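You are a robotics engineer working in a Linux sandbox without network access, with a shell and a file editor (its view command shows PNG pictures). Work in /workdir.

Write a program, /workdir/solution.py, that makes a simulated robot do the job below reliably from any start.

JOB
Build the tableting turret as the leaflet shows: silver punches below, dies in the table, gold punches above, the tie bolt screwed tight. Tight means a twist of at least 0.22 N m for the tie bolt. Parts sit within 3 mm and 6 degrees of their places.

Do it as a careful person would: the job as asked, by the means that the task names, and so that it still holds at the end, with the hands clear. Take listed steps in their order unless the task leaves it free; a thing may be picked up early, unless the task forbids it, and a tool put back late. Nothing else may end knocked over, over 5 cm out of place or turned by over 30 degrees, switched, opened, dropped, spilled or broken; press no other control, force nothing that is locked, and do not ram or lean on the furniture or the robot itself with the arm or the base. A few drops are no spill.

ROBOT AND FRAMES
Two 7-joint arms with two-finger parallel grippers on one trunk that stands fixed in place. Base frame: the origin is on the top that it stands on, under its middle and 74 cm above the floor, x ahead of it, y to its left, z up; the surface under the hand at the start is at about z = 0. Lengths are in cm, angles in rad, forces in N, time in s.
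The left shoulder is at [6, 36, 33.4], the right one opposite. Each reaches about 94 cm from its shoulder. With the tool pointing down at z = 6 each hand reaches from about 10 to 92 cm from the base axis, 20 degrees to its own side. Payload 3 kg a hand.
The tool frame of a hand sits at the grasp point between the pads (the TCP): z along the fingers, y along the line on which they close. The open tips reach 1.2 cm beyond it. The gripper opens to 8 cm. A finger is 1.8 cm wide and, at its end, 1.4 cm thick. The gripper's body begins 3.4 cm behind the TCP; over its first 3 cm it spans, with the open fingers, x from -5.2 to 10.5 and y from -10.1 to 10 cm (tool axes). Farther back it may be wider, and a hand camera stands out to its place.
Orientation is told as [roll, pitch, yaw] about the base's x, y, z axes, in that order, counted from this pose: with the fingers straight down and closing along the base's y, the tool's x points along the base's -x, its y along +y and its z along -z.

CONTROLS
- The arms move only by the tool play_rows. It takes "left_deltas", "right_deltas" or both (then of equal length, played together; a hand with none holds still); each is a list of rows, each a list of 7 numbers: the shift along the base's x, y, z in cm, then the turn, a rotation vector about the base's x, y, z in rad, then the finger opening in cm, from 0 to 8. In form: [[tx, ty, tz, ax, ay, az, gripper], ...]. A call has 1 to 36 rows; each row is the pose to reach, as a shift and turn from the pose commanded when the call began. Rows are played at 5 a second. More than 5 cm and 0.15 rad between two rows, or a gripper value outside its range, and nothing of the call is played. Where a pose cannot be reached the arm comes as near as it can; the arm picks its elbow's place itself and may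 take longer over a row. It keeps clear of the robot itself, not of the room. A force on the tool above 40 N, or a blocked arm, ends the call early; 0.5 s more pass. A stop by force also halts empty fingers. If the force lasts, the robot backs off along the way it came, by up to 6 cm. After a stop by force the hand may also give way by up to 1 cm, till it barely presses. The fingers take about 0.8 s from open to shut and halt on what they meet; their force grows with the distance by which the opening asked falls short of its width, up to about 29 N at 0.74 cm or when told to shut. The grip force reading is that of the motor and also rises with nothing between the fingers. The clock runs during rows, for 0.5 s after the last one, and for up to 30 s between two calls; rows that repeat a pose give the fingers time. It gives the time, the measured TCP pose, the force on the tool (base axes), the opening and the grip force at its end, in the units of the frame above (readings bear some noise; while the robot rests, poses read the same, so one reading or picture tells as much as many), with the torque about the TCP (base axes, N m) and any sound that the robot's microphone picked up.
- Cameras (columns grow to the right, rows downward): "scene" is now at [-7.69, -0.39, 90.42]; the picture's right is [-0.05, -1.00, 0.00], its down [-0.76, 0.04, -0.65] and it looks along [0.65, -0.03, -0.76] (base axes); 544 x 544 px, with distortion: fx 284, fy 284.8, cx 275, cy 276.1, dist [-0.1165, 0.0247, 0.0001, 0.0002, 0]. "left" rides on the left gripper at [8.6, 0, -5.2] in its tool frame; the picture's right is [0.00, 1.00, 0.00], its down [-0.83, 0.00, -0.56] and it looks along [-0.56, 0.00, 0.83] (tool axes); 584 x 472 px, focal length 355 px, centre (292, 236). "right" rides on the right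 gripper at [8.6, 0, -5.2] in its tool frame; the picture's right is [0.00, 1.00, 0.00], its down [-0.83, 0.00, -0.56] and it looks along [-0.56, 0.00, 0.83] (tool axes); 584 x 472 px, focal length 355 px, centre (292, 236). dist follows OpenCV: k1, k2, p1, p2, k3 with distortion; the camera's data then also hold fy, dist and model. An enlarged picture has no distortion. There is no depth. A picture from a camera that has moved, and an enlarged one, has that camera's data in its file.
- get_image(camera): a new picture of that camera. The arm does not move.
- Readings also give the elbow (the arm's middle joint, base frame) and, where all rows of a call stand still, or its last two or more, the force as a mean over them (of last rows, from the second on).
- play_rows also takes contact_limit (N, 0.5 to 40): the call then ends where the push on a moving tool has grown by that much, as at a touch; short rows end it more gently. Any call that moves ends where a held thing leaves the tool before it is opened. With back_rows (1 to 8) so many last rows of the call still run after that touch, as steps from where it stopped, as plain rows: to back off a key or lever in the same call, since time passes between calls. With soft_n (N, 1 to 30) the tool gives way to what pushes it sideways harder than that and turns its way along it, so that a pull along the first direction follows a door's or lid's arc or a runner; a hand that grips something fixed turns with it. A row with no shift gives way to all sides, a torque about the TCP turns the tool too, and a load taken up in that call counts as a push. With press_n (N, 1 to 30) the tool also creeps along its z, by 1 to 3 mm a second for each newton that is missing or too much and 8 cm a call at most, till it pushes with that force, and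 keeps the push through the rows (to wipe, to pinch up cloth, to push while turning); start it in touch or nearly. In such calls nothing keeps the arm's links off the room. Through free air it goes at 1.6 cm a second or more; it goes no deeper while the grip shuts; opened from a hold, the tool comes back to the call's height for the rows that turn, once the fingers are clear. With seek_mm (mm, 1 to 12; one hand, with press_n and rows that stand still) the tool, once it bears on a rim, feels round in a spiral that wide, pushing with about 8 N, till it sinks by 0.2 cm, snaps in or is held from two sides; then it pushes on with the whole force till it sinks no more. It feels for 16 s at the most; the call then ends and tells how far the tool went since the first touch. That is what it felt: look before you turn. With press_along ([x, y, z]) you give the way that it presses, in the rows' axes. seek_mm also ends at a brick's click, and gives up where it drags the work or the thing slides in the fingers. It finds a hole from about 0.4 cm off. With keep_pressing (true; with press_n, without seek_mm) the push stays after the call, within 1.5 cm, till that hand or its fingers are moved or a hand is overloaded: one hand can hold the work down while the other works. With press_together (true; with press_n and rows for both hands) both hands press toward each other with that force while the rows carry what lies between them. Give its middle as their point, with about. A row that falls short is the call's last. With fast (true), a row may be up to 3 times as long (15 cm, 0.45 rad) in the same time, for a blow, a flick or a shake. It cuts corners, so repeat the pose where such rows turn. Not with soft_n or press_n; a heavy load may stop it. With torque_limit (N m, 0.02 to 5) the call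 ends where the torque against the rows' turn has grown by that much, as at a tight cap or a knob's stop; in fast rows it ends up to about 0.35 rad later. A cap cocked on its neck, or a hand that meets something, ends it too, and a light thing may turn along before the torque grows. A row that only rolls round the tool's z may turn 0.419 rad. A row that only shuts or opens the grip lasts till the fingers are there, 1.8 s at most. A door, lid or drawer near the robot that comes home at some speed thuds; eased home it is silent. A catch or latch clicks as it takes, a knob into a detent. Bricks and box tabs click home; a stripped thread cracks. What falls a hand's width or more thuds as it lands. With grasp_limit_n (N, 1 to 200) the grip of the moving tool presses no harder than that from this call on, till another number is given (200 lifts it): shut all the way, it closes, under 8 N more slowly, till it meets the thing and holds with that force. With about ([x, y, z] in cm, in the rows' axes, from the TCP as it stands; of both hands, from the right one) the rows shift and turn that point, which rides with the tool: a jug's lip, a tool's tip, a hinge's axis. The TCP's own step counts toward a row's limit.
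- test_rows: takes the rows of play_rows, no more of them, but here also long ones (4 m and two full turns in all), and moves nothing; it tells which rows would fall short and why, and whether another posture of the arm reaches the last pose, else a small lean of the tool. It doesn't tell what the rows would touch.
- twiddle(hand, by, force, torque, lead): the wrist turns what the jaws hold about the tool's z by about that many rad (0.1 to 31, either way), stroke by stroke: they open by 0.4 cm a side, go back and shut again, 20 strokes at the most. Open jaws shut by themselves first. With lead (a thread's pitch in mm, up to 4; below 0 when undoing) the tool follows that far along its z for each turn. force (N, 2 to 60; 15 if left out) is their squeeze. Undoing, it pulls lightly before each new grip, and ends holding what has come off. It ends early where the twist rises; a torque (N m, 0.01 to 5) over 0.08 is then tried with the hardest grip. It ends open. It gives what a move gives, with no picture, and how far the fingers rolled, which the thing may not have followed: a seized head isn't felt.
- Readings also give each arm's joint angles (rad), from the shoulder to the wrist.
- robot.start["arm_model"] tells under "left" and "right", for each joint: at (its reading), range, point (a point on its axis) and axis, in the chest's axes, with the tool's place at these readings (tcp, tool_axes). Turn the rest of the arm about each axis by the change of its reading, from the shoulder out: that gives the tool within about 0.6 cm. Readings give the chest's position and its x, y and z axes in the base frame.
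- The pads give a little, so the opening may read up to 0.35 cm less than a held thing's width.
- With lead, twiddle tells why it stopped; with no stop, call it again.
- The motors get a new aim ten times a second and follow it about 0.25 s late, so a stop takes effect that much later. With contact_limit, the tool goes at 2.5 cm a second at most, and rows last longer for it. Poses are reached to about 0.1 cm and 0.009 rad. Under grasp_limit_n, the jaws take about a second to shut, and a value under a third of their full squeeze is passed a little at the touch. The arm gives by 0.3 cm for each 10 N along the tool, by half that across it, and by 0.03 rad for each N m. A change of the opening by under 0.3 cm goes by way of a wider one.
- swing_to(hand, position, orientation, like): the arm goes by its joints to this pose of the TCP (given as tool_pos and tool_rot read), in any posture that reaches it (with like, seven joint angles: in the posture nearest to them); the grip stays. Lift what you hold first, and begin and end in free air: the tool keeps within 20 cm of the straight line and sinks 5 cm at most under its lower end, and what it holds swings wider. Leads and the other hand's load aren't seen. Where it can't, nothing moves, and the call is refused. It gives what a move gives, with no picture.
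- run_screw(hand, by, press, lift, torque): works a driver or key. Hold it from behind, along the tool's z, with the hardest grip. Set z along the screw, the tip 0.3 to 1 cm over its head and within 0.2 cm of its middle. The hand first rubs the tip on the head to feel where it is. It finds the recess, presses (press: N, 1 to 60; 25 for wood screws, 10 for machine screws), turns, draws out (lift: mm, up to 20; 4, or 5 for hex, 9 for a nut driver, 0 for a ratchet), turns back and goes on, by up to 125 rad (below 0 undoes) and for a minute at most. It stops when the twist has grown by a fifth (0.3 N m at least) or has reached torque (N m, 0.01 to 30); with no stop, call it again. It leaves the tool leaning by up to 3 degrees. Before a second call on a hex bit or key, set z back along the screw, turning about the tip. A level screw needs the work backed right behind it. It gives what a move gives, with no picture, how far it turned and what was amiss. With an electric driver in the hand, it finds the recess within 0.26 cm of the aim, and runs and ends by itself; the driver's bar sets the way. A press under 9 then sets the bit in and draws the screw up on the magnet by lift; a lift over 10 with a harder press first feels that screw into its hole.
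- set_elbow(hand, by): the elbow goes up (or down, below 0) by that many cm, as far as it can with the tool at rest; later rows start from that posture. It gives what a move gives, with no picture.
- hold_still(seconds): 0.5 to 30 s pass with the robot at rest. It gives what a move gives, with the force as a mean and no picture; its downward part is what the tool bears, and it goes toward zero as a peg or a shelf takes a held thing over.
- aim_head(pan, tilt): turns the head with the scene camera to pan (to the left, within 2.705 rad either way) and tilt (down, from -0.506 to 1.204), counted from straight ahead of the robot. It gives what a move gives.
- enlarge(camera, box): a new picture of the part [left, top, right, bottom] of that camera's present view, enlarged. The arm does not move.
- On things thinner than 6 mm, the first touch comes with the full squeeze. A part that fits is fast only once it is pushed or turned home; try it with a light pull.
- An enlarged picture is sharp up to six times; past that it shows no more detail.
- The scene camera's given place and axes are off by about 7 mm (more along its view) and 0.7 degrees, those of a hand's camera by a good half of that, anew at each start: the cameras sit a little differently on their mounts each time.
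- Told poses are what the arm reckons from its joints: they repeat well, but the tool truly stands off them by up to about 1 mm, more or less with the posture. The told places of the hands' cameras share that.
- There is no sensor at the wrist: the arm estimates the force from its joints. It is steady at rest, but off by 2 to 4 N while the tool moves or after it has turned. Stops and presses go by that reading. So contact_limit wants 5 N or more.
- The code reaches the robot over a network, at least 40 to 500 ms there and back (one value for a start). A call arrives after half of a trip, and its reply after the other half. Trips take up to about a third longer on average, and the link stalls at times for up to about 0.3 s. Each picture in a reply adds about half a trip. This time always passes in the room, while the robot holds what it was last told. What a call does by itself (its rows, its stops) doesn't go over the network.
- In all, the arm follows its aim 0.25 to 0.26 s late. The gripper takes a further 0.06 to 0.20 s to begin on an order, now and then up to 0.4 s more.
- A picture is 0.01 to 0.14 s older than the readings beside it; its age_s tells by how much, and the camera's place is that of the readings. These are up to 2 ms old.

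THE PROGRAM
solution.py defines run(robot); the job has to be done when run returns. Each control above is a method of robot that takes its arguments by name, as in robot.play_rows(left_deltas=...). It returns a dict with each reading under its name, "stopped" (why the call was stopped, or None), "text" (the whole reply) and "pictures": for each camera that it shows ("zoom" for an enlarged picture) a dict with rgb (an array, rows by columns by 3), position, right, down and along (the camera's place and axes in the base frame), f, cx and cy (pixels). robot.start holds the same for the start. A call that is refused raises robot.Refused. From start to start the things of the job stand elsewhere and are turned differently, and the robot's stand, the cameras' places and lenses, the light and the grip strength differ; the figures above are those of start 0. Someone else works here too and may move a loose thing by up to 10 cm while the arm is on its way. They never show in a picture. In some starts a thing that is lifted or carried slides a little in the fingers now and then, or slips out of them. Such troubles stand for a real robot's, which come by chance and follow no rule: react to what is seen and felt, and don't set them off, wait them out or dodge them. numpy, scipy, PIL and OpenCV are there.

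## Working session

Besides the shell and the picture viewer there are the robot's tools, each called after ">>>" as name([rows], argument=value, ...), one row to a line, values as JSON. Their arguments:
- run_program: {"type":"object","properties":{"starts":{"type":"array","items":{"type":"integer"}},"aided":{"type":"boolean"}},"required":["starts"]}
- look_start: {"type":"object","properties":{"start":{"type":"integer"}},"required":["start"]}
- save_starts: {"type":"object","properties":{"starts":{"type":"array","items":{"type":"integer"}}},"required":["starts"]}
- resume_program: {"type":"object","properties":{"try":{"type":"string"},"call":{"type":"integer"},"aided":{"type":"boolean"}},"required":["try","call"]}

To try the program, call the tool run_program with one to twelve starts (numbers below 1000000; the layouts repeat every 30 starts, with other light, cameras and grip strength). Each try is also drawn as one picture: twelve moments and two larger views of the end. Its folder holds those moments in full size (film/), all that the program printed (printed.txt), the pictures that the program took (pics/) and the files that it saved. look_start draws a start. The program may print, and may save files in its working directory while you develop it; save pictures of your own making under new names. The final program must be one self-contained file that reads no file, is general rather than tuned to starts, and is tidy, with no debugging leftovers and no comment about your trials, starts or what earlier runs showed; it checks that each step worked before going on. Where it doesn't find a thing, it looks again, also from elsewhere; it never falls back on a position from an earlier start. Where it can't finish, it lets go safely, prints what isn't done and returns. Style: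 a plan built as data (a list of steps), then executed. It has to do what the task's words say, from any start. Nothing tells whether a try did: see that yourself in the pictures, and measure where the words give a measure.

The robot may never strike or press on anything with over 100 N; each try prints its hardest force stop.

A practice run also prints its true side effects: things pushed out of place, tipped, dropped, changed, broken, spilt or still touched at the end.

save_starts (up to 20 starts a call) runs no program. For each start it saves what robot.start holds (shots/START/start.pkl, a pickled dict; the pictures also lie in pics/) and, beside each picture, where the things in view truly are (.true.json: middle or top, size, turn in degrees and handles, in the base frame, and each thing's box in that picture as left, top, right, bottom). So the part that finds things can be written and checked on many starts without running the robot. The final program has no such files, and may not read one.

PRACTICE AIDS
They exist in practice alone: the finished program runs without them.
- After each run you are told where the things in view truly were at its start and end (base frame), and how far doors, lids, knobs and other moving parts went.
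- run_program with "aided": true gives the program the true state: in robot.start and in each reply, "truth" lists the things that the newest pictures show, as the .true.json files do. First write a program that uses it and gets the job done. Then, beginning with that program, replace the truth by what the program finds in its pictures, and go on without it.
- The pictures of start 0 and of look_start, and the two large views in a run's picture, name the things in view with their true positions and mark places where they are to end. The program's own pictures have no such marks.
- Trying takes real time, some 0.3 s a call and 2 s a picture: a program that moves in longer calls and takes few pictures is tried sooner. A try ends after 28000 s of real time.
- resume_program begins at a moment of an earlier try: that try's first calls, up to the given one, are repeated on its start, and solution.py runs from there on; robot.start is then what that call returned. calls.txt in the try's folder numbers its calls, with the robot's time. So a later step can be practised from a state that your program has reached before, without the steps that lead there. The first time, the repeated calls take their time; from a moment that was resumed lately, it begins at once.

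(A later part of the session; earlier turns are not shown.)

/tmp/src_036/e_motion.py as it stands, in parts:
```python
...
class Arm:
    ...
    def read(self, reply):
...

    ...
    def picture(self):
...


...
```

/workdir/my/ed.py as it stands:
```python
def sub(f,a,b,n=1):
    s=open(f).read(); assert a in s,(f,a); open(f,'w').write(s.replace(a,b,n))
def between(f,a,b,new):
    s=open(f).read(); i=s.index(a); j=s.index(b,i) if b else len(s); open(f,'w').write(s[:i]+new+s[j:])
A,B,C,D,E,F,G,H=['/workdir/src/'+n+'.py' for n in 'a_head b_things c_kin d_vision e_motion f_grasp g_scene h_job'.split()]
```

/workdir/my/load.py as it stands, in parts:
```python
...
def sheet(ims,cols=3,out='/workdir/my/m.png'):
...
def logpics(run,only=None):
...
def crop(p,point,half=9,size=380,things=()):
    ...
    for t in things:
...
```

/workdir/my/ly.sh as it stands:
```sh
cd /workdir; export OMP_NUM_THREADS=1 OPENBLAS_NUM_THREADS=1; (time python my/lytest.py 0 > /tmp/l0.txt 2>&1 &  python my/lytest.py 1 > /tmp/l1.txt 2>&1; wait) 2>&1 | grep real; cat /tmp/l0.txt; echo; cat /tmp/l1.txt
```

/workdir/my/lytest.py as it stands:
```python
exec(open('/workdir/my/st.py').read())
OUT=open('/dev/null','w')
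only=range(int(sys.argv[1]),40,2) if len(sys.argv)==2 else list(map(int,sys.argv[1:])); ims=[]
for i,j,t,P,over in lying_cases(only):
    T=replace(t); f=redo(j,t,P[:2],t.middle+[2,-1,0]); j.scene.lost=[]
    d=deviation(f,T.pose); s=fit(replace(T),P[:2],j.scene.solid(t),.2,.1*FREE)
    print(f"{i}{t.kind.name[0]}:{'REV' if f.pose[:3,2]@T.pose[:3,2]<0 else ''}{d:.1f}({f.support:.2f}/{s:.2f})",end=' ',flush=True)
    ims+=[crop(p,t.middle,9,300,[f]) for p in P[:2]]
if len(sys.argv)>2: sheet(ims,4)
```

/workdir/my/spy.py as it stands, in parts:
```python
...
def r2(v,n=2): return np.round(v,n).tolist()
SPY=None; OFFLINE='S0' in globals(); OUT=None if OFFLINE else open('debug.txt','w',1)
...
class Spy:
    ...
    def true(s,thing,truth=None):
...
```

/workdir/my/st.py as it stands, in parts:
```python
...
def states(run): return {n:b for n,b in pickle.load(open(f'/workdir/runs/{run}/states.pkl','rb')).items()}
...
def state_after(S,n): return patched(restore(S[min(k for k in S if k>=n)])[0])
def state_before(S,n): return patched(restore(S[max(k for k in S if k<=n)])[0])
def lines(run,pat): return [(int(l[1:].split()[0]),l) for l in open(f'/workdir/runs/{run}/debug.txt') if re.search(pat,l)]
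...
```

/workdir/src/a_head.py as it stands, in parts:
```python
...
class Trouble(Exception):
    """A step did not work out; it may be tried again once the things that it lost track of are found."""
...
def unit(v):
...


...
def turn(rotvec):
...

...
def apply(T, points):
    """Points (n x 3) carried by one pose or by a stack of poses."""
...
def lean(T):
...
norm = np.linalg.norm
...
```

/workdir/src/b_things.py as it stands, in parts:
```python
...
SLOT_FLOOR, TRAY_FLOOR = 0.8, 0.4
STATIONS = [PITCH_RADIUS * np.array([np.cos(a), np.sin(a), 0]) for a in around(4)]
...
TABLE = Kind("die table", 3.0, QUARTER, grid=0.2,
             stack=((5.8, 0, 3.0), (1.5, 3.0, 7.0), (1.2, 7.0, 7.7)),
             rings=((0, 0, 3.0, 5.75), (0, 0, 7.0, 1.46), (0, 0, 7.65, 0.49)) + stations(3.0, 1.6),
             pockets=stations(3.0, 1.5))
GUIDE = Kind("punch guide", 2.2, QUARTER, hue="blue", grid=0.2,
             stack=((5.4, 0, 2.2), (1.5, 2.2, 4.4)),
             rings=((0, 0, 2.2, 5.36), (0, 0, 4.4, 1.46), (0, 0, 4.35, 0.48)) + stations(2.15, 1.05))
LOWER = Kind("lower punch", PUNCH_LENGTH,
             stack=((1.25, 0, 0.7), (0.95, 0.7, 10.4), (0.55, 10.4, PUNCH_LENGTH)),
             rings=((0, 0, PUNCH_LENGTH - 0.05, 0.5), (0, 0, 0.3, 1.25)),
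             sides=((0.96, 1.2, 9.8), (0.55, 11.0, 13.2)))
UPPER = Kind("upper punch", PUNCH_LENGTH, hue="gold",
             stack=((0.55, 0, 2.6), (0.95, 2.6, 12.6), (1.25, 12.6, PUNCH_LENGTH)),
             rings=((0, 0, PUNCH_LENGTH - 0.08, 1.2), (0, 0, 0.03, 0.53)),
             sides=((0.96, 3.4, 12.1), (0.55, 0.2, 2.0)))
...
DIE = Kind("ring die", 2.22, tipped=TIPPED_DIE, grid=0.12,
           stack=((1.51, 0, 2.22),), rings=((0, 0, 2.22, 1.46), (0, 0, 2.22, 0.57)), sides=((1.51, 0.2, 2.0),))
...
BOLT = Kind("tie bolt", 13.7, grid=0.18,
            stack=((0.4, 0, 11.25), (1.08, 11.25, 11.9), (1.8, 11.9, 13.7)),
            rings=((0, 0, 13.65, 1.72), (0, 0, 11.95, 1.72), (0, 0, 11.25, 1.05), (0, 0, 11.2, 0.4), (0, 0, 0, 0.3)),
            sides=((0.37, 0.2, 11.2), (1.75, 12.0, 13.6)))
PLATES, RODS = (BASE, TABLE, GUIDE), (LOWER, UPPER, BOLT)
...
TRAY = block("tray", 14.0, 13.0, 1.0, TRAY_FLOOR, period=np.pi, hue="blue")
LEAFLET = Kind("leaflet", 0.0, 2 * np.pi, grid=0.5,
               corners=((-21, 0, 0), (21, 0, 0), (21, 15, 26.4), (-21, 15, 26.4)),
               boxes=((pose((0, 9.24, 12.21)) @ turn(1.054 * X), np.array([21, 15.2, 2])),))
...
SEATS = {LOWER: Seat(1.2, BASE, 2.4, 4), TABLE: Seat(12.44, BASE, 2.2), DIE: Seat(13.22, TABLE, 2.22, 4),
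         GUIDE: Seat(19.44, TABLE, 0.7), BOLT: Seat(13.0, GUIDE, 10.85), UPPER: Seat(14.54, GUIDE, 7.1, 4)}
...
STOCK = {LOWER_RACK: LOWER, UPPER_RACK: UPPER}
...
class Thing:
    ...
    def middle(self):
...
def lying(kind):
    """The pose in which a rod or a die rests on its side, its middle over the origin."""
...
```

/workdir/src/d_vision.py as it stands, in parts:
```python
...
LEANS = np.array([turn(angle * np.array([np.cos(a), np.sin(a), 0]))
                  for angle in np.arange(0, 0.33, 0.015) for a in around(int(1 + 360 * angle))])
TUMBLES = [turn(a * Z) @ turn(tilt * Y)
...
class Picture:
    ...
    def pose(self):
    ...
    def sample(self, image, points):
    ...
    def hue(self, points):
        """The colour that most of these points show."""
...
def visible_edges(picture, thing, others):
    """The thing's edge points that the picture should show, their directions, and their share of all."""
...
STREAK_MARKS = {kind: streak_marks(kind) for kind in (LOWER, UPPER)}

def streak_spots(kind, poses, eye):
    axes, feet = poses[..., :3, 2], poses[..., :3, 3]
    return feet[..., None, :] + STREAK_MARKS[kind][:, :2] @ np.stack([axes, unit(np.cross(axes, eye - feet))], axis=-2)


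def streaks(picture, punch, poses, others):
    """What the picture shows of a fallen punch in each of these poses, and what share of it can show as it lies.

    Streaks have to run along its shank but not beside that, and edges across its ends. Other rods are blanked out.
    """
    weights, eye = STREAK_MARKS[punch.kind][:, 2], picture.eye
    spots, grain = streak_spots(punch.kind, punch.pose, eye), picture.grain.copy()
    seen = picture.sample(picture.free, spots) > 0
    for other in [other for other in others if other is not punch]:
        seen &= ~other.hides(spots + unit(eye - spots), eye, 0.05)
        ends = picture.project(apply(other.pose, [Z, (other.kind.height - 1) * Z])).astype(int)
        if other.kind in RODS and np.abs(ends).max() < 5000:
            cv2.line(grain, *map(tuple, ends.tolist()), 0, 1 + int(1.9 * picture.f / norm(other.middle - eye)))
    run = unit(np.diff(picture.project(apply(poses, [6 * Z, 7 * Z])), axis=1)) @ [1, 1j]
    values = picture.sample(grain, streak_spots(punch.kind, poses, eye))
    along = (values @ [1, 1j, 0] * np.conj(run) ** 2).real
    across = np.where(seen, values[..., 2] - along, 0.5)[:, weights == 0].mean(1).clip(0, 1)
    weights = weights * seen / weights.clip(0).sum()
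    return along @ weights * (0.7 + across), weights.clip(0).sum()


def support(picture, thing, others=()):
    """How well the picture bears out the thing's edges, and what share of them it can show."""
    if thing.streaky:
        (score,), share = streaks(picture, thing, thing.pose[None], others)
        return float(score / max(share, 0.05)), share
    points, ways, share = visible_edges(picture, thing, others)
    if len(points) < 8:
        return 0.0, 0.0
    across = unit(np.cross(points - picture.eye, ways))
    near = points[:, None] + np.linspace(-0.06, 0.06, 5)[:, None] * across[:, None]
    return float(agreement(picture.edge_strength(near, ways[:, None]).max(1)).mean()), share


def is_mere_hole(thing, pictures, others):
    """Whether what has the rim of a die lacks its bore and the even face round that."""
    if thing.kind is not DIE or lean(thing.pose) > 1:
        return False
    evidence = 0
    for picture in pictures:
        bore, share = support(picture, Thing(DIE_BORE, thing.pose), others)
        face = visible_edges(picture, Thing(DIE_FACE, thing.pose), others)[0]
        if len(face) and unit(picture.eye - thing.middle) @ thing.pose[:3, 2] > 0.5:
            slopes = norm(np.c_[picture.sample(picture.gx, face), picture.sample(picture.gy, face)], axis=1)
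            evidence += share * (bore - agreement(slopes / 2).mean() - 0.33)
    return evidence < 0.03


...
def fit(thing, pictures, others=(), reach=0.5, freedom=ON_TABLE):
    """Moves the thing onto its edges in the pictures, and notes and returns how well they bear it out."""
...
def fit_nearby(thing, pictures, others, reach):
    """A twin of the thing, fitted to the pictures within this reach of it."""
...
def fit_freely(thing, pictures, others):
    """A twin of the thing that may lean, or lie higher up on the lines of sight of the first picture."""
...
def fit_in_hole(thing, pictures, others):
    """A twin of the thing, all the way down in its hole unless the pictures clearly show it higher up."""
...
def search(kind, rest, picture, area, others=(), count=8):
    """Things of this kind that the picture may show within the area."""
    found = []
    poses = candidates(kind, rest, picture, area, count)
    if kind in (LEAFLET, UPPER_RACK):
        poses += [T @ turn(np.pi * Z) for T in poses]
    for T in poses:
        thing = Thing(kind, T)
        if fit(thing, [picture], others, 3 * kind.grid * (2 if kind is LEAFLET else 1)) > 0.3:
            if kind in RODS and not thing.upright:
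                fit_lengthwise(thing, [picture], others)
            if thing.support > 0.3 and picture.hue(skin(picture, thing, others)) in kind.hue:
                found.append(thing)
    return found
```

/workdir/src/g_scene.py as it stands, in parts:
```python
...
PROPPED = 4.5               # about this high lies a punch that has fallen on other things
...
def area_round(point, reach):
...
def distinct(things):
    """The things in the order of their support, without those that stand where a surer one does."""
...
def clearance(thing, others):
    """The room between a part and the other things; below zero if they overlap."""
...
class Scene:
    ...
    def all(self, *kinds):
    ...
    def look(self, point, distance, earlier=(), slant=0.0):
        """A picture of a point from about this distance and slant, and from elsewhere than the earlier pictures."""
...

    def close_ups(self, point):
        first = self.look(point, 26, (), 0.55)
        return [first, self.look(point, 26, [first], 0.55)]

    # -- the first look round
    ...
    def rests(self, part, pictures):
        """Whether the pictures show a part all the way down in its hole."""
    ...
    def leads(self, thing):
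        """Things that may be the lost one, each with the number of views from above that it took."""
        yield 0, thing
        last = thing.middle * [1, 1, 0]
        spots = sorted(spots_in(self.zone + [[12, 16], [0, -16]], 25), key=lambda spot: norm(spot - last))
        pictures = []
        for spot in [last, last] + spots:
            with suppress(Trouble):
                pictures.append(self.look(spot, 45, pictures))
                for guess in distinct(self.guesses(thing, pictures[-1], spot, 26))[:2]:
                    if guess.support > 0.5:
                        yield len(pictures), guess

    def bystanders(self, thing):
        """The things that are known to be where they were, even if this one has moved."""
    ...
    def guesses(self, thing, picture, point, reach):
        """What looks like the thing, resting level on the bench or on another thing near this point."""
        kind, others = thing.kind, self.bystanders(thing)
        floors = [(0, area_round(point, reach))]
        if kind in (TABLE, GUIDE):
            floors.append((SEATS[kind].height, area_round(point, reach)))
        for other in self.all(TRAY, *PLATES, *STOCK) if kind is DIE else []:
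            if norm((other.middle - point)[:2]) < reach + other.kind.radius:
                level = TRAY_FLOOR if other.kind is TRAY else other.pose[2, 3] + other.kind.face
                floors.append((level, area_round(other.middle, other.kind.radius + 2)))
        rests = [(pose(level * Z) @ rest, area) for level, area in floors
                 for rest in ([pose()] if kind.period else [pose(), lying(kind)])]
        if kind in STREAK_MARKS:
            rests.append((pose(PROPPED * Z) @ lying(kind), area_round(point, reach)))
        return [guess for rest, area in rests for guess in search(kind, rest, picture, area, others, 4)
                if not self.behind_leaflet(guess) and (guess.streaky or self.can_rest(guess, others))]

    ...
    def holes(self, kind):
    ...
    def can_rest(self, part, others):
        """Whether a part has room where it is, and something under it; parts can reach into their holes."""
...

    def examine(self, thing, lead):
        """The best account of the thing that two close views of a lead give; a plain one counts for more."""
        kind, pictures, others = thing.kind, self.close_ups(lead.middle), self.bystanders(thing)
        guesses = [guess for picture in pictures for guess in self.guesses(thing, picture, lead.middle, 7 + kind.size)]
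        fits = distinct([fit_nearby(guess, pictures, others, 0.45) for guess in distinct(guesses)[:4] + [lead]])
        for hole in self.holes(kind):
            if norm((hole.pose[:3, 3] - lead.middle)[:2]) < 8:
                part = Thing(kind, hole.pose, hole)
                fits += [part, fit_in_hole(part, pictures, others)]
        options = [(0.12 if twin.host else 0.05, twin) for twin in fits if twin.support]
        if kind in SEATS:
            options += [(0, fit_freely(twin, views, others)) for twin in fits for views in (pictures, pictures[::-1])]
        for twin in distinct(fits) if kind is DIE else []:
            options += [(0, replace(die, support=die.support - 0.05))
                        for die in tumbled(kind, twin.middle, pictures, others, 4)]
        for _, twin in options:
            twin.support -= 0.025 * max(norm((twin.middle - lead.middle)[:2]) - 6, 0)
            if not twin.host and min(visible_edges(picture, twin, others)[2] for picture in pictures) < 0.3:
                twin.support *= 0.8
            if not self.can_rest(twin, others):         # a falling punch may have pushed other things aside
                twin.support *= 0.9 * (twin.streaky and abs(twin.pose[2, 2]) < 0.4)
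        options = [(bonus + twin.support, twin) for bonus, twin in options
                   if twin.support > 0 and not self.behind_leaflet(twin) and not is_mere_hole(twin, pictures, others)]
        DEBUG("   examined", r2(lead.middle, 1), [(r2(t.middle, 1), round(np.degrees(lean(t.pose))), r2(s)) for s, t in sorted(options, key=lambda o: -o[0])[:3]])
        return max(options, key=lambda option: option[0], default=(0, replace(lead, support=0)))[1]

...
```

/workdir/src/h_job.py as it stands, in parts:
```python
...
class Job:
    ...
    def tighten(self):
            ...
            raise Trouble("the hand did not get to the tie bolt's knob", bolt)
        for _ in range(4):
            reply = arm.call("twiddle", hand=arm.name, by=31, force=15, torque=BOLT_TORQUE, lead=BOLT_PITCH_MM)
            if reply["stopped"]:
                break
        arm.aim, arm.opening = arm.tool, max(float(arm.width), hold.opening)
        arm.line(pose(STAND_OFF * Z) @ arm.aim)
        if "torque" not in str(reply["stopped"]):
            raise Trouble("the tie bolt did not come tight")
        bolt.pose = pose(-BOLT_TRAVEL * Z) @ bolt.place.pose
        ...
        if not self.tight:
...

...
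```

```bash
cd /workdir; for r in 48 55; do echo "== $r"; grep -E "FAULT|found|TROUBLE|nudge" runs/039_start$r/debug.txt | cut -c1-150 | head -24; done; grep -E "FAULT|found|nudge" runs/039_start92/debug.txt | tail -7 | cut -c1-150|head -3; python - <<'EOF'
import cv2,glob,numpy as np
ims=[]
for r,k in ((92,-2),(55,-2)):
    f=sorted(glob.glob(f'/workdir/runs/039_start{r}/pics/*.png'),key=lambda f:int(f.split('/')[-1].split('_')[0]))
    print(len(f))
EOF
cat > /tmp/t.py <<'EOF'
exec(open('/workdir/my/st.py').read())
ims=[]
for run,at in (('039_start92',(66.2,-9.6,1.4)),('039_start55',(79.8,5.4,1.1)),('039_start48',(67.7,-2.7,8))):
    ns=[n for n,l in lines(run,'examined') if norm(np.array(eval(re.search(r'examined (\[.*?\])',l)[1]))[:2]-at[:2])<5]
    n=ns[-1]; ims+=[crop(p,np.array(at),14,330) for p in logpics(run,range(n-9,n+1))[-2:]]
sheet(ims,4)
EOF
python /tmp/t.py
```

```text
== 48
[72 178s cpu136] TROUBLE the lower punch slipped out of the left hand 
[79 191s cpu149]    found lower punch [62.09, -22.25, 7.47] lean 0.0 True ('off', [-0.11, -0.15, -0.03], 'tilt', 0)
[116 275s cpu166] FAULT drop lower punch 0.73 [67.8, -2.8, 14.4]
[118 279s cpu166] TROUBLE the lower punch slipped out of the right hand 
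[183 483s cpu265]    found lower punch [81.07, -34.67, 0.31] lean 93.06 False ('off', [9.77, -28.77, -7.59], 'tilt', 0)
[200 530s cpu276] TROUBLE no lower punch can be taken to its seat 
[279 788s cpu411]    found lower punch [75.17, -42.53, 0.13] lean 91.18 False ('off', [3.87, -36.63, -7.77], 'tilt', 0)
[279 788s cpu417] TROUBLE no lower punch can be taken to its seat 
[373 1105s cpu575]    found lower punch [75.39, -42.41, 0.63] lean 91.01 False ('off', [4.09, -36.51, -7.27], 'tilt', 0)
[373 1105s cpu582] TROUBLE no lower punch can be taken to its seat 
[459 1380s cpu719]    found lower punch [75.18, -42.31, 1.09] lean 91.78 False ('off', [3.88, -36.41, -6.81], 'tilt', 0)
[466 1402s cpu726] TROUBLE the fingers did not close on the lower punch 
[558 1686s cpu864]    found lower punch [69.16, -36.41, 0.37] lean 92.22 False ('off', [-2.14, -30.51, -7.53], 'tilt', 0)
[561 1704s cpu874] TROUBLE the ring die is not where it should be 
== 55
[48 130s cpu134] FAULT drop lower punch 0.59 [78.7, -3.7, 15.7]
[50 134s cpu134] TROUBLE the lower punch slipped out of the left hand 
[122 358s cpu247]    found lower punch [76.51, 45.76, 1.24] lean 91.94 False ('off', [0.01, 0.06, 0.14], 'tilt', 92)
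[147 429s cpu264] FAULT drop lower punch 1 [78.2, -2.9, 13.2]
[149 433s cpu264] TROUBLE the lower punch slipped out of the left hand 
[154 440s cpu277]    found lower punch [78.21, -2.99, 7.87] lean 0.0 True ('off', [-0.09, 0.01, -0.03], 'tilt', 0)
[162 475s cpu286] FAULT drop lower punch 0.53 [71.6, 0.8, 15.2]
[164 479s cpu286] TROUBLE the lower punch slipped out of the left hand 
[218 639s cpu362]    found lower punch [72.89, -2.91, 3.64] lean 66.72 False ('off', [-5.41, 0.09, -4.26], 'tilt', 0)
[218 639s cpu368] TROUBLE no lower punch can be taken to its seat 
[315 960s cpu515]    found lower punch [80.3, -35.09, 1.07] lean 91.78 False ('off', [20.6, -7.99, -6.43], 'tilt', 0)
[320 986s cpu524] TROUBLE the fingers did not close on the lower punch 
[411 1286s cpu680]    found lower punch [73.37, -42.07, 0.16] lean 90.83 False ('off', [15.07, -9.57, -7.34], 'tilt', 0)
[455 1372s cpu696] TROUBLE no lower punch can be taken to its seat 
[506 1541s cpu787]    found lower punch [79.83, 5.5, 1.07] lean 91.78 False ('off', [0.03, 0.1, -0.03], 'tilt', 92)
[522 1584s cpu798] TROUBLE no lower punch can be taken to its seat 
[542 1648s cpu832]    found lower punch [79.8, 5.32, 1.53] lean 94.62 False ('off', [-0.0, -0.08, 0.43], 'tilt', 92)
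[542 1648s cpu838] TROUBLE no lower punch can be taken to its seat 
[561 1718s cpu873]    found lower punch [79.71, 5.37, 1.7] lean 95.11 False ('off', [-0.09, -0.03, 0.6], 'tilt', 92)
[561 1718s cpu880] TROUBLE no lower punch can be taken to its seat 
[585 1804s cpu924]    found lower punch [79.46, 5.35, 1.72] lean 94.62 False ('off', [-0.34, -0.05, 0.62], 'tilt', 92)
[585 1804s cpu931] TROUBLE no lower punch can be taken to its seat 
[613 1911s cpu984]    found lower punch [79.47, 5.44, 1.72] lean 94.62 False ('off', [-0.33, 0.04, 0.62], 'tilt', 92)
[613 1911s cpu993] TROUBLE no lower punch can be taken to its seat 
[827 2514s cpu1036]    found tie bolt [74.68, 18.89, 1.2] lean 83.3 False ('off', [-0.12, -0.01, -0.0], 'tilt', 83)
[913 2833s cpu1062] FAULT drop upper punch 0.41 [64.0, -4.8, 24.4]
[922 2849s cpu1073]    found upper punch [66.26, -9.62, 1.54] lean 91.48 False ('off', [0.06, -0.02, 0.14], 'tilt', 91)
335
239
```

View /workdir/my/m.png

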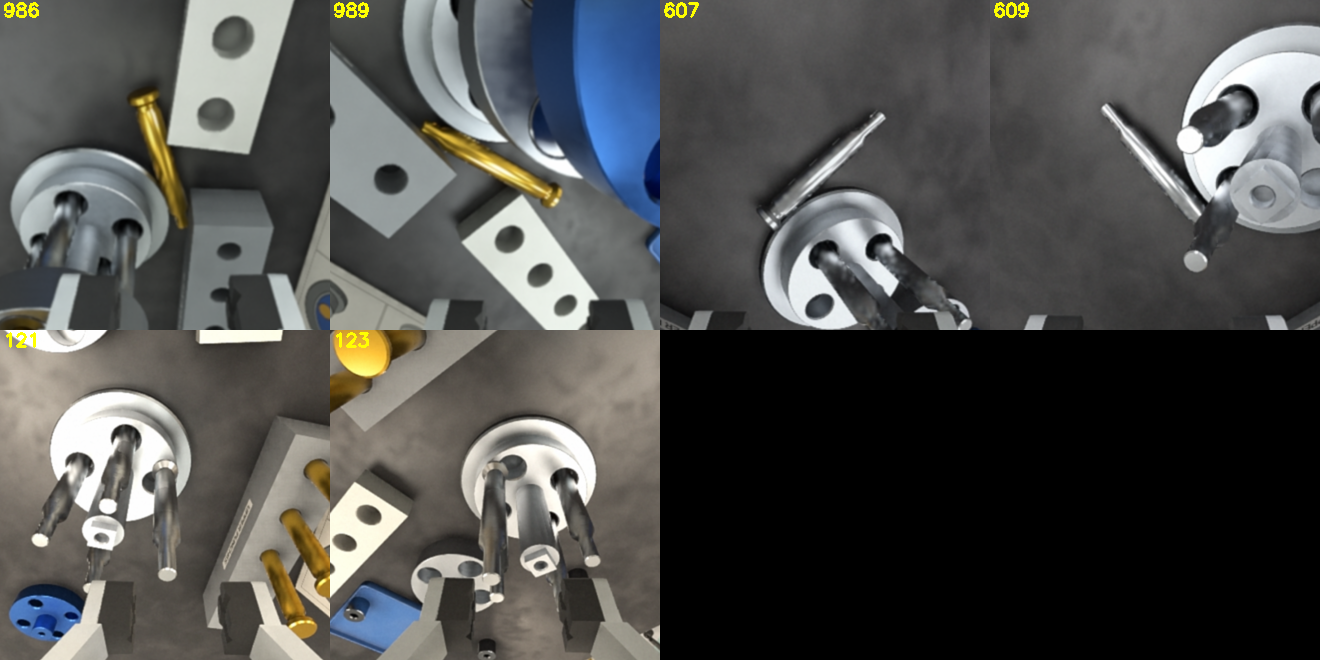

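```bash
cd /workdir; cat > /tmp/e.py <<'EOF'
exec(open('/workdir/my/ed.py').read())
between(D,'def streak_spots(','def streaks(','''def streak_spots(kind, poses, eye):
    """The marks of a punch as they face the eye, set a little high since its underside is dull."""
    axes, feet = poses[..., :3, 2], poses[..., :3, 3] + 0.25 * Z
    return feet[..., None, :] + STREAK_MARKS[kind][:, :2] @ np.stack([axes, unit(np.cross(axes, eye - feet))], axis=-2)


''')
sub(D,"return float(score / max(share, 0.05)), share","return max(1.3 * score / max(share, 0.05) - 0.24, 0), share      # on the scale of the edges' support")
sub(D,"np.arange(0, 0.33, 0.015)","np.arange(0, 0.35, 0.015)")
between(D,'def is_mere_hole(','    if thing.kind is not DIE','''def is_mere_hole(thing, pictures, others):
    """Whether a die lacks its bore and the even face round that, or the blue guide shows in place of the knob."""
    if thing.kind is BOLT:
        knob = apply(thing.pose, [0.26 * station + BOLT.height * Z for station in STATIONS])
        return thing.upright and any(picture.hue(knob) == "blue" for picture in pictures)
''')
between(G,'''        floors = [(0, area_round(point, reach))]''','''        return [guess for rest, area in rests''','''        near, rests = area_round(point, reach), [pose()] if kind.period else [pose(), lying(kind)]
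        places = [(rest, near) for rest in rests]
        if kind in (TABLE, GUIDE):
            places.append((pose(SEATS[kind].height * Z), near))
        if kind in (LOWER, UPPER):
            places.append((pose(PROPPED * Z) @ rests.pop(), near))
        for other in self.all(TRAY, *PLATES, *STOCK) if kind in (DIE, LOWER) else []:
            if norm((other.middle - point)[:2]) < reach + other.kind.radius:
                level = TRAY_FLOOR if other.kind is TRAY else other.pose[2, 3] + other.kind.face
                places += [(pose(level * Z) @ rest, area_round(other.middle, other.kind.radius + 2)) for rest in rests]
''')
sub(G,"[guess for rest, area in rests for","[guess for rest, area in places for")
sub(G,'''                fits += [part, fit_in_hole(part, pictures, others)]
        options = [(0.12 if twin.host else 0.05, twin) for twin in fits if twin.support]
''','''                fits += [part, fit_in_hole(part, pictures, others)]
                fits += [Thing(kind, pose((hole.depth - 0.3) * Z) @ hole.pose)] if kind is LOWER else []
        options = [(0.12 if twin.host or twin.streaky else 0.05, twin) for twin in fits if twin.support]
''')
sub(G,"twin.support *= 0.9 * (twin.streaky and abs(twin.pose[2, 2]) < 0.4)","twin.support *= 0.88 * (twin.streaky and abs(twin.pose[2, 2]) < 0.4 and twin.middle[2] > 0.8)")
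EOF
python /tmp/e.py; bash my/ly.sh; echo; export OMP_NUM_THREADS=1 OPENBLAS_NUM_THREADS=1; cat > my/reex2.py <<'EOF'
# re-runs the examines that ended at these calls:  run:n,n,...
exec(open('/workdir/my/st.py').read())
DEBUG=lambda *a:None
for a in sys.argv[1:]:
    run,ns=a.split(':');S=states(run)
    for n,l in lines(run,'examined'):
        if str(n) not in ns.split(','): continue
        at=eval(re.search(r'examined (\[.*?\])',l)[1]);P=logpics(run,range(n-9,n+1))[-2:];j=state_before(S,n-1)
        if not j.scene.lost: j.scene.lost=[t for t in j.things if norm(t.middle-at)<.3]
        if not j.scene.lost: continue
        t=j.scene.lost[0];j.scene.close_ups=lambda p:P
        lead=t if norm(t.middle-at)<.2 else Thing(t.kind,pose(np.array(at)-t.kind.height/2*Z)); t0=time.time()
        f=j.scene.examine(t,lead);print(run[9:],n,t.kind.name[:5],'->',r2(f.middle,1),round(np.degrees(lean(f.pose))),r2(f.support),SPY.true(f,(P[0].truth or [])+(P[1].truth or [])) if f.support>.5 else '',round(time.time()-t0),flush=True)
EOF
(python my/reex2.py 039_start92:80,136,293,353,450,499,604,653 039_start32:257,273 > /tmp/l0.txt 2>&1 & python my/reex2.py 039_start48:123 039_start59:82,126,139,192,198 039_start55:542,561,585,609 > /tmp/l1.txt 2>&1; wait); cat /tmp/l0.txt /tmp/l1.txt
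```

```text
real	2m17.408s
0l:0.4(0.82/0.83) 2l:0.3(0.81/0.80) 4l:12.5(0.44/0.73) 6u:0.1(0.86/0.91) 8u:0.3(0.83/0.87) 10l:0.4(1.06/1.05) 12l:0.2(0.96/1.01) 14l:0.5(0.92/0.92) 16l:0.3(0.81/0.83) 18l:0.6(1.07/1.04) 20l:REV13.1(0.94/0.50) 22u:0.3(0.83/0.88) 24u:0.4(0.79/0.80) 26l:0.2(0.83/0.83) 28l:0.2(0.81/0.84) 30l:0.2(0.84/0.85) 32l:0.3(1.05/1.05) 34l:0.9(1.11/1.10) 
1u:0.4(0.70/0.69) 3l:0.3(0.88/0.86) 5l:0.1(0.88/0.93) 7l:0.3(0.71/0.77) 9l:0.3(0.97/1.00) 11l:0.4(0.89/0.93) 13u:0.3(0.73/0.73) 15l:0.3(0.81/0.80) 17u:0.1(0.87/0.88) 19l:0.1(0.73/0.84) 21l:0.2(0.90/0.92) 23l:0.4(0.53/0.65) 25l:0.2(1.17/1.18) 27l:0.3(0.74/0.76) 29l:0.3(0.80/0.81) 31l:0.1(1.04/1.04) 33l:0.1(0.89/0.89) 35l:0.4(0.79/0.82) 
92 80 lower -> [70.4, -5.4, 8.9] 10 0.58 ('off', [0.18, -1.57, -1.11], 'tilt', 18) 12
92 136 lower -> [70.5, -3.4, 9.9] 12 0.84 ('off', [0.3, 0.44, -0.08], 'tilt', 18) 11
92 293 lower -> [70.6, -3.4, 9.8] 12 0.67 ('off', [0.42, 0.36, -0.15], 'tilt', 18) 7
92 353 lower -> [70.3, -3.8, 10.5] 15 0.76 ('off', [0.14, 0.11, 0.54], 'tilt', 17) 6
92 450 lower -> [70.5, -3.5, 9.9] 12 0.88 ('off', [0.31, 0.4, -0.09], 'tilt', 17) 7
92 499 lower -> [70.2, -3.9, 10.1] 16 0.89 ('off', [0.04, 0.02, 0.09], 'tilt', 16) 7
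92 604 lower -> [70.6, -3.8, 9.9] 10 0.69 ('off', [0.38, 0.21, -0.08], 'tilt', 15) 6
92 653 lower -> [78.9, -43.9, 1.0] 92 0.24  5
32 257 tie b -> [73.0, -4.0, 20.1] 0 0.64 ('off', [3.25, 29.92, 18.86], 'tilt', 83) 1
32 273 tie b -> [69.9, -34.0, 1.2] 83 0.69 ('off', [0.07, -0.11, -0.0], 'tilt', 83) 5
48 123 lower -> [67.7, -2.8, 10.3] 0 0.92 ('off', [0.01, -0.12, -0.03], 'tilt', 0) 8
59 82 lower -> [69.3, -16.4, 1.1] 92 0.94 ('off', [0.04, -0.11, -0.04], 'tilt', 92) 10
59 126 lower -> [69.5, -16.0, 1.7] 95 0.93 ('off', [-0.03, -0.03, 0.66], 'tilt', 92) 8
59 139 lower -> [70.0, -15.3, 1.7] 95 0.74 ('off', [0.01, 0.01, 0.56], 'tilt', 92) 7
59 192 lower -> [75.1, -13.0, 7.9] 0 0.48  11
59 198 lower -> [75.1, -13.0, 9.7] 0 0.38  7
```

```bash
cd /workdir; cat > /tmp/t.py <<'EOF'
exec(open('/workdir/my/st.py').read())
ims=[]
for run,n in (('039_start59',126),('039_start32',257),('039_start59',192),('039_start92',450)):
    S=states(run);l=dict(lines(run,'examined'))[n]
    at=eval(re.search(r'examined (\[.*?\])',l)[1]);P=logpics(run,range(n-9,n+1))[-2:];j=state_before(S,n-1)
    t=j.scene.lost[0];j.scene.close_ups=lambda p:P
    f=j.scene.examine(t,t); ims+=[crop(p,f.middle+(4*Z if n==257 else 0),9,300,[f]) for p in P]
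    if n==126:
        o=j.scene.bystanders(t); a=f.pose[:3,2]
        g=Thing(LOWER,pose(f.middle*[1,1,0])@turn(np.arctan2(a[1],a[0])*Z)@lying(LOWER)); fit(g,P,o,.5); print(r2(g.middle),g.support,j.scene.can_rest(g,o),clearance(g,o),[r2(support(p,g,o)) for p in P],[r2(support(p,f,o)) for p in P],[r2(unit(p.eye-f.middle)) for p in P],r2(a))
    if n==257: print([r2(p.sample(p.rgb,apply(f.pose, [0.26 * station + BOLT.height * Z for station in STATIONS])),0) for p in P])
sheet(ims,4)
EOF
export OMP_NUM_THREADS=1 OPENBLAS_NUM_THREADS=1; python /tmp/t.py
```

```text
[0 0s cpu8]    examined [69.0, -16.1, 1.7] [([69.5, -16.0, 1.7], 95, 1.05), ([69.6, -16.1, 1.6], 94, 0.96), ([69.6, -16.1, 1.6], 94, 0.96)]
[69.65, -16.17, 1.07] 0.8956009542855699 True 0.8719597307780387 [[0.87, 1.0], [0.92, 1.0]] [[1.02, 1.0], [0.84, 1.0]] [[0.35, -0.37, 0.86], [-0.39, 0.37, 0.85]] [-0.78, 0.61, -0.09]
[0 0s cpu10]    examined [72.8, -1.5, 6.8] [([73.0, -4.0, 20.1], 0, 0.76)]
[[[0.0, 0.0, 0.0], [0.0, 0.0, 0.0], [0.0, 0.0, 0.0], [0.0, 0.0, 0.0]], [[0.0, 0.0, 0.0], [0.0, 0.0, 0.0], [0.0, 0.0, 0.0], [0.0, 0.0, 0.0]]]
[0 0s cpu20]    examined [72.2, -6.7, 6.7] [([75.1, -13.0, 7.9], 0, 0.6), ([75.3, -13.2, 7.9], 5, 0.54), ([75.3, -13.2, 7.9], 5, 0.54)]
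[0 0s cpu27]    examined [70.2, -4.0, 7.5] [([70.5, -3.5, 9.9], 12, 0.88), ([70.5, -3.5, 9.9], 12, 0.88), ([69.8, -4.1, 8.1], 6, 0.81)]
```

View /workdir/my/m.png

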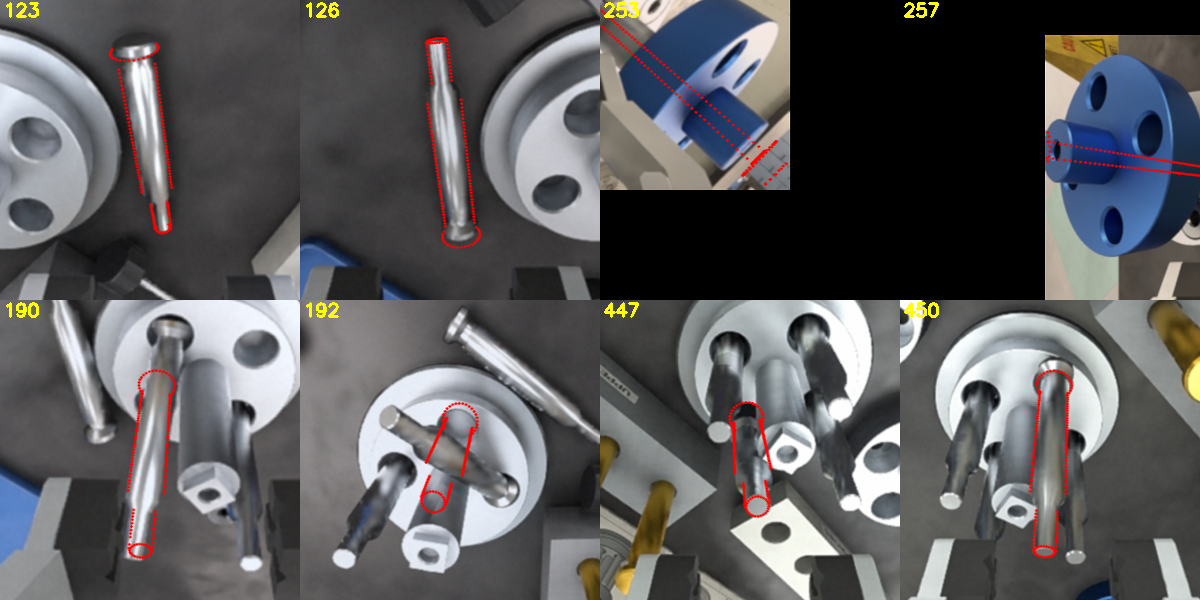

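```bash
cd /workdir; cat > /tmp/e.py <<'EOF'
exec(open('/workdir/my/ed.py').read())
between(D,'def is_mere_hole(','    if thing.kind is not DIE','''def is_mere_hole(thing, pictures, others):
    """Whether what has the rim of a die lacks its bore and the even face round that."""
''')
sub(G,'''    def close_ups(self, point):
        first = self.look(point, 26, (), 0.55)
        return [first, self.look(point, 26, [first], 0.55)]
''','''    def close_ups(self, point, count=2):
        pictures = []
        for _ in range(count):
            pictures.append(self.look(point, 26, pictures, 0.55))
        return pictures
''')
sub(G,'''        yield 0, thing
        last = thing.middle * [1, 1, 0]
''','''        yield 0, thing
        last = thing.middle * [1, 1, 0]
        ways = {hole: norm(hole.pose[:2, 3] - last[:2]) for hole in self.holes(thing.kind)}
        if min(ways.values(), default=np.inf) < 8:
            yield 0, Thing(thing.kind, min(ways, key=ways.get).pose)
''')
between(G,'    def examine(','        for twin in distinct(fits) if kind is DIE','''    def examine(self, thing, lead):
        """The best account of the thing that close views of a lead give; a plain one counts for more."""
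        kind, others = thing.kind, self.bystanders(thing)
        pictures = self.close_ups(lead.middle, 3 if kind in RODS else 2)
        guesses = [self.guesses(thing, picture, lead.middle, 7 + kind.size) for picture in pictures]
        level = [guess for guess in sum(guesses, []) if not (guess.streaky and guess.middle[2] > PROPPED)]
        fits = distinct([fit_nearby(guess, pictures, others, 0.45) for guess in distinct(level)[:5] + [lead]])
        for part in [Thing(kind, hole.pose, hole) for hole in self.holes(kind)]:
            if norm(part.middle - lead.middle) < 10:
                fits += [part, fit_in_hole(part, pictures, others)]
                fits += [Thing(kind, pose((part.place.depth - 0.3) * Z) @ part.pose)] if kind is LOWER else []
        options = [(0.12 if twin.host else 0.05, twin) for twin in fits if twin.support]
        for k, own in enumerate(guesses if kind in SEATS else []):
            seeds = distinct([guess for guess in own if guess.streaky])[:3]
            seeds += [twin for twin in fits if not (k and kind in RODS and (twin.upright or twin.streaky))]
            options += [(0, fit_freely(seed, pictures[k:] + pictures[:k], others)) for seed in seeds]
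''')
sub(G,"if not twin.host and min(visible_edges(picture, twin, others)[2] for picture in pictures) < 0.3:","if not twin.host and sorted(visible_edges(picture, twin, others)[2] for picture in pictures)[-2] < 0.3:")
sub(D,'''        if fit(thing, [picture], others, 3 * kind.grid * (2 if kind is LEAFLET else 1)) > 0.3:
''','''        least = 0.1 if thing.streaky else 0.3
        if fit(thing, [picture], others, 3 * kind.grid * (2 if kind is LEAFLET else 1)) > least:
''')
sub(D,"if thing.support > 0.3 and picture.hue","if thing.support > least and picture.hue")
sub(H,'raise Trouble("the tie bolt did not come tight")','raise Trouble("the tie bolt did not come tight", bolt)')
EOF
python /tmp/e.py; sed -i 's/close_ups=lambda p:/close_ups=lambda p,c=2:/' my/*.py; bash my/ly.sh; echo; export OMP_NUM_THREADS=1 OPENBLAS_NUM_THREADS=1; (python my/reex2.py 039_start92:80,136,293,353,604 039_start32:257 > /tmp/l0.txt 2>&1 & python my/reex2.py 039_start48:123 039_start59:82,192,198,203 > /tmp/l1.txt 2>&1; wait); cat /tmp/l0.txt /tmp/l1.txt
```

```text
real	2m43.161s
0l:0.4(0.83/0.83) 2l:0.3(0.81/0.80) 4l:0.4(0.73/0.73) 6u:0.3(0.92/0.91) 8u:0.3(0.83/0.87) 10l:0.4(1.06/1.05) 12l:0.5(1.02/1.01) 14l:0.6(0.88/0.92) 16l:0.3(0.81/0.83) 18l:0.6(1.07/1.04) 20l:REV13.1(0.94/0.50) 22u:0.4(0.89/0.88) 24u:0.4(0.79/0.80) 26l:0.3(0.84/0.83) 28l:0.2(0.81/0.84) 30l:0.2(0.84/0.85) 32l:0.3(1.05/1.05) 34l:0.9(1.10/1.10) 
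1u:0.3(0.71/0.69) 3l:0.3(0.88/0.86) 5l:0.6(0.94/0.93) 7l:0.7(0.78/0.77) 9l:0.3(0.97/1.00) 11l:0.5(0.94/0.93) 13u:0.3(0.73/0.73) 15l:0.3(0.81/0.80) 17u:0.1(0.87/0.88) 19l:1.5(0.79/0.84) 21l:0.2(0.90/0.92) 23l:20.2(0.63/0.65) 25l:0.2(1.17/1.18) 27l:0.3(0.74/0.76) 29l:0.3(0.80/0.81) 31l:0.1(1.04/1.04) 33l:0.1(0.90/0.89) 35l:0.6(0.84/0.82) 
92 80 lower -> [71.0, -3.1, 10.1] 5 0.65 ('off', [0.82, 0.7, 0.08], 'tilt', 18) 14
92 136 lower -> [70.5, -3.4, 9.9] 12 0.84 ('off', [0.3, 0.44, -0.08], 'tilt', 18) 12
92 293 lower -> [70.6, -3.4, 9.8] 12 0.67 ('off', [0.42, 0.36, -0.15], 'tilt', 18) 10
92 353 lower -> [70.3, -3.8, 10.5] 15 0.76 ('off', [0.14, 0.11, 0.54], 'tilt', 17) 8
92 604 lower -> [70.6, -3.8, 9.9] 10 0.69 ('off', [0.38, 0.21, -0.08], 'tilt', 15) 11
32 257 tie b -> [72.8, -1.5, 6.8] 0 0  1
48 123 lower -> [67.7, -2.8, 10.3] 0 0.92 ('off', [0.01, -0.12, -0.03], 'tilt', 0) 12
59 82 lower -> [69.3, -16.3, 1.4] 93 1.0 ('off', [0.03, -0.04, 0.31], 'tilt', 92) 14
59 192 lower -> [75.1, -13.0, 7.9] 0 0.48  9
59 198 lower -> [75.1, -13.0, 9.7] 0 0.38  9
59 203 lower -> [72.2, -8.5, 7.9] 0 0.4  10
```

```bash
cd /workdir; cat > /tmp/t.py <<'EOF'
exec(open('/workdir/my/st.py').read())
ims=[]
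for run,n in (('039_start59',192),('039_start59',203)):
    S=states(run);l=dict(lines(run,'examined'))[n]
    at=np.array(eval(re.search(r'examined (\[.*?\])',l)[1]));P=logpics(run,range(n-9,n+1))[-2:];j=state_before(S,n-1)
    t=j.scene.lost[0];o=j.scene.bystanders(t)
    T=[x for x in state_after(S,220).scene.all(LOWER) if abs(x.middle[2]-7.72)<.05][0]
    print('true',[r2(support(p,T,o)) for p in P])
    for k,p in enumerate(P):
        G=distinct([g for g in j.scene.guesses(t,p,at,7+LOWER.size) if g.streaky])
        for g in G[:5]:
            f=fit_freely(g,P[k:]+P[:k],o); print(k,r2(g.middle,1),r2(g.support),'->',r2(f.middle,1),round(np.degrees(lean(f.pose))),r2(f.support),j.scene.can_rest(f,o))
        ims.append(crop(p,at,12,300,G[:3]))
sheet(ims,4)
EOF
export OMP_NUM_THREADS=1 OPENBLAS_NUM_THREADS=1; python /tmp/t.py
```

```text
Traceback (most recent call last):
  File "/tmp/t.py", line 7, in <module>
    T=[x for x in state_after(S,220).scene.all(LOWER) if abs(x.middle[2]-7.72)<.05][0]
      ~~~~~~~~~~~~~~~~~~~~~~~~~~~~~~~~~~~~~~~~~~~~~~~~~~~~~~~~~~~~~~~~~~~~~~~~~~~~~^^^
IndexError: list index out of range
```

View /workdir/my/m.png

```text
The path /workdir/my/m.png does not exist. Please provide a valid path.
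```

```bash
cd /workdir; sed -i 's/state_after(S,220)/state_after(S,219)/' /tmp/t.py; export OMP_NUM_THREADS=1 OPENBLAS_NUM_THREADS=1; python /tmp/t.py
```

```text
true [[0.81, 0.98], [0.34, 1.0]]
0 [79.0, -18.6, 5.6] 0.64 -> [77.1, -15.7, 7.9] 91 0.42 False
0 [75.4, -13.1, 5.5] 0.58 -> [72.2, -9.4, 10.9] 43 0.65 False
1 [68.3, 3.1, 5.6] 0.33 -> [69.1, -2.7, 7.3] 30 0.29 True
true [[0.19, 0.74], [0.39, 1.0]]
0 [76.7, -25.6, 5.6] 0.33 -> [75.1, -27.8, 1.8] 73 0.49 False
0 [75.5, -7.7, 5.6] 0.16 -> [78.9, -8.0, 10.1] 154 0.24 False
1 [83.1, -14.3, 1.1] 0.83 -> [81.9, -14.2, 2.7] 87 0.39 False
1 [78.0, -14.1, 5.6] 0.75 -> [80.9, -14.7, 3.3] 91 0.44 False
```

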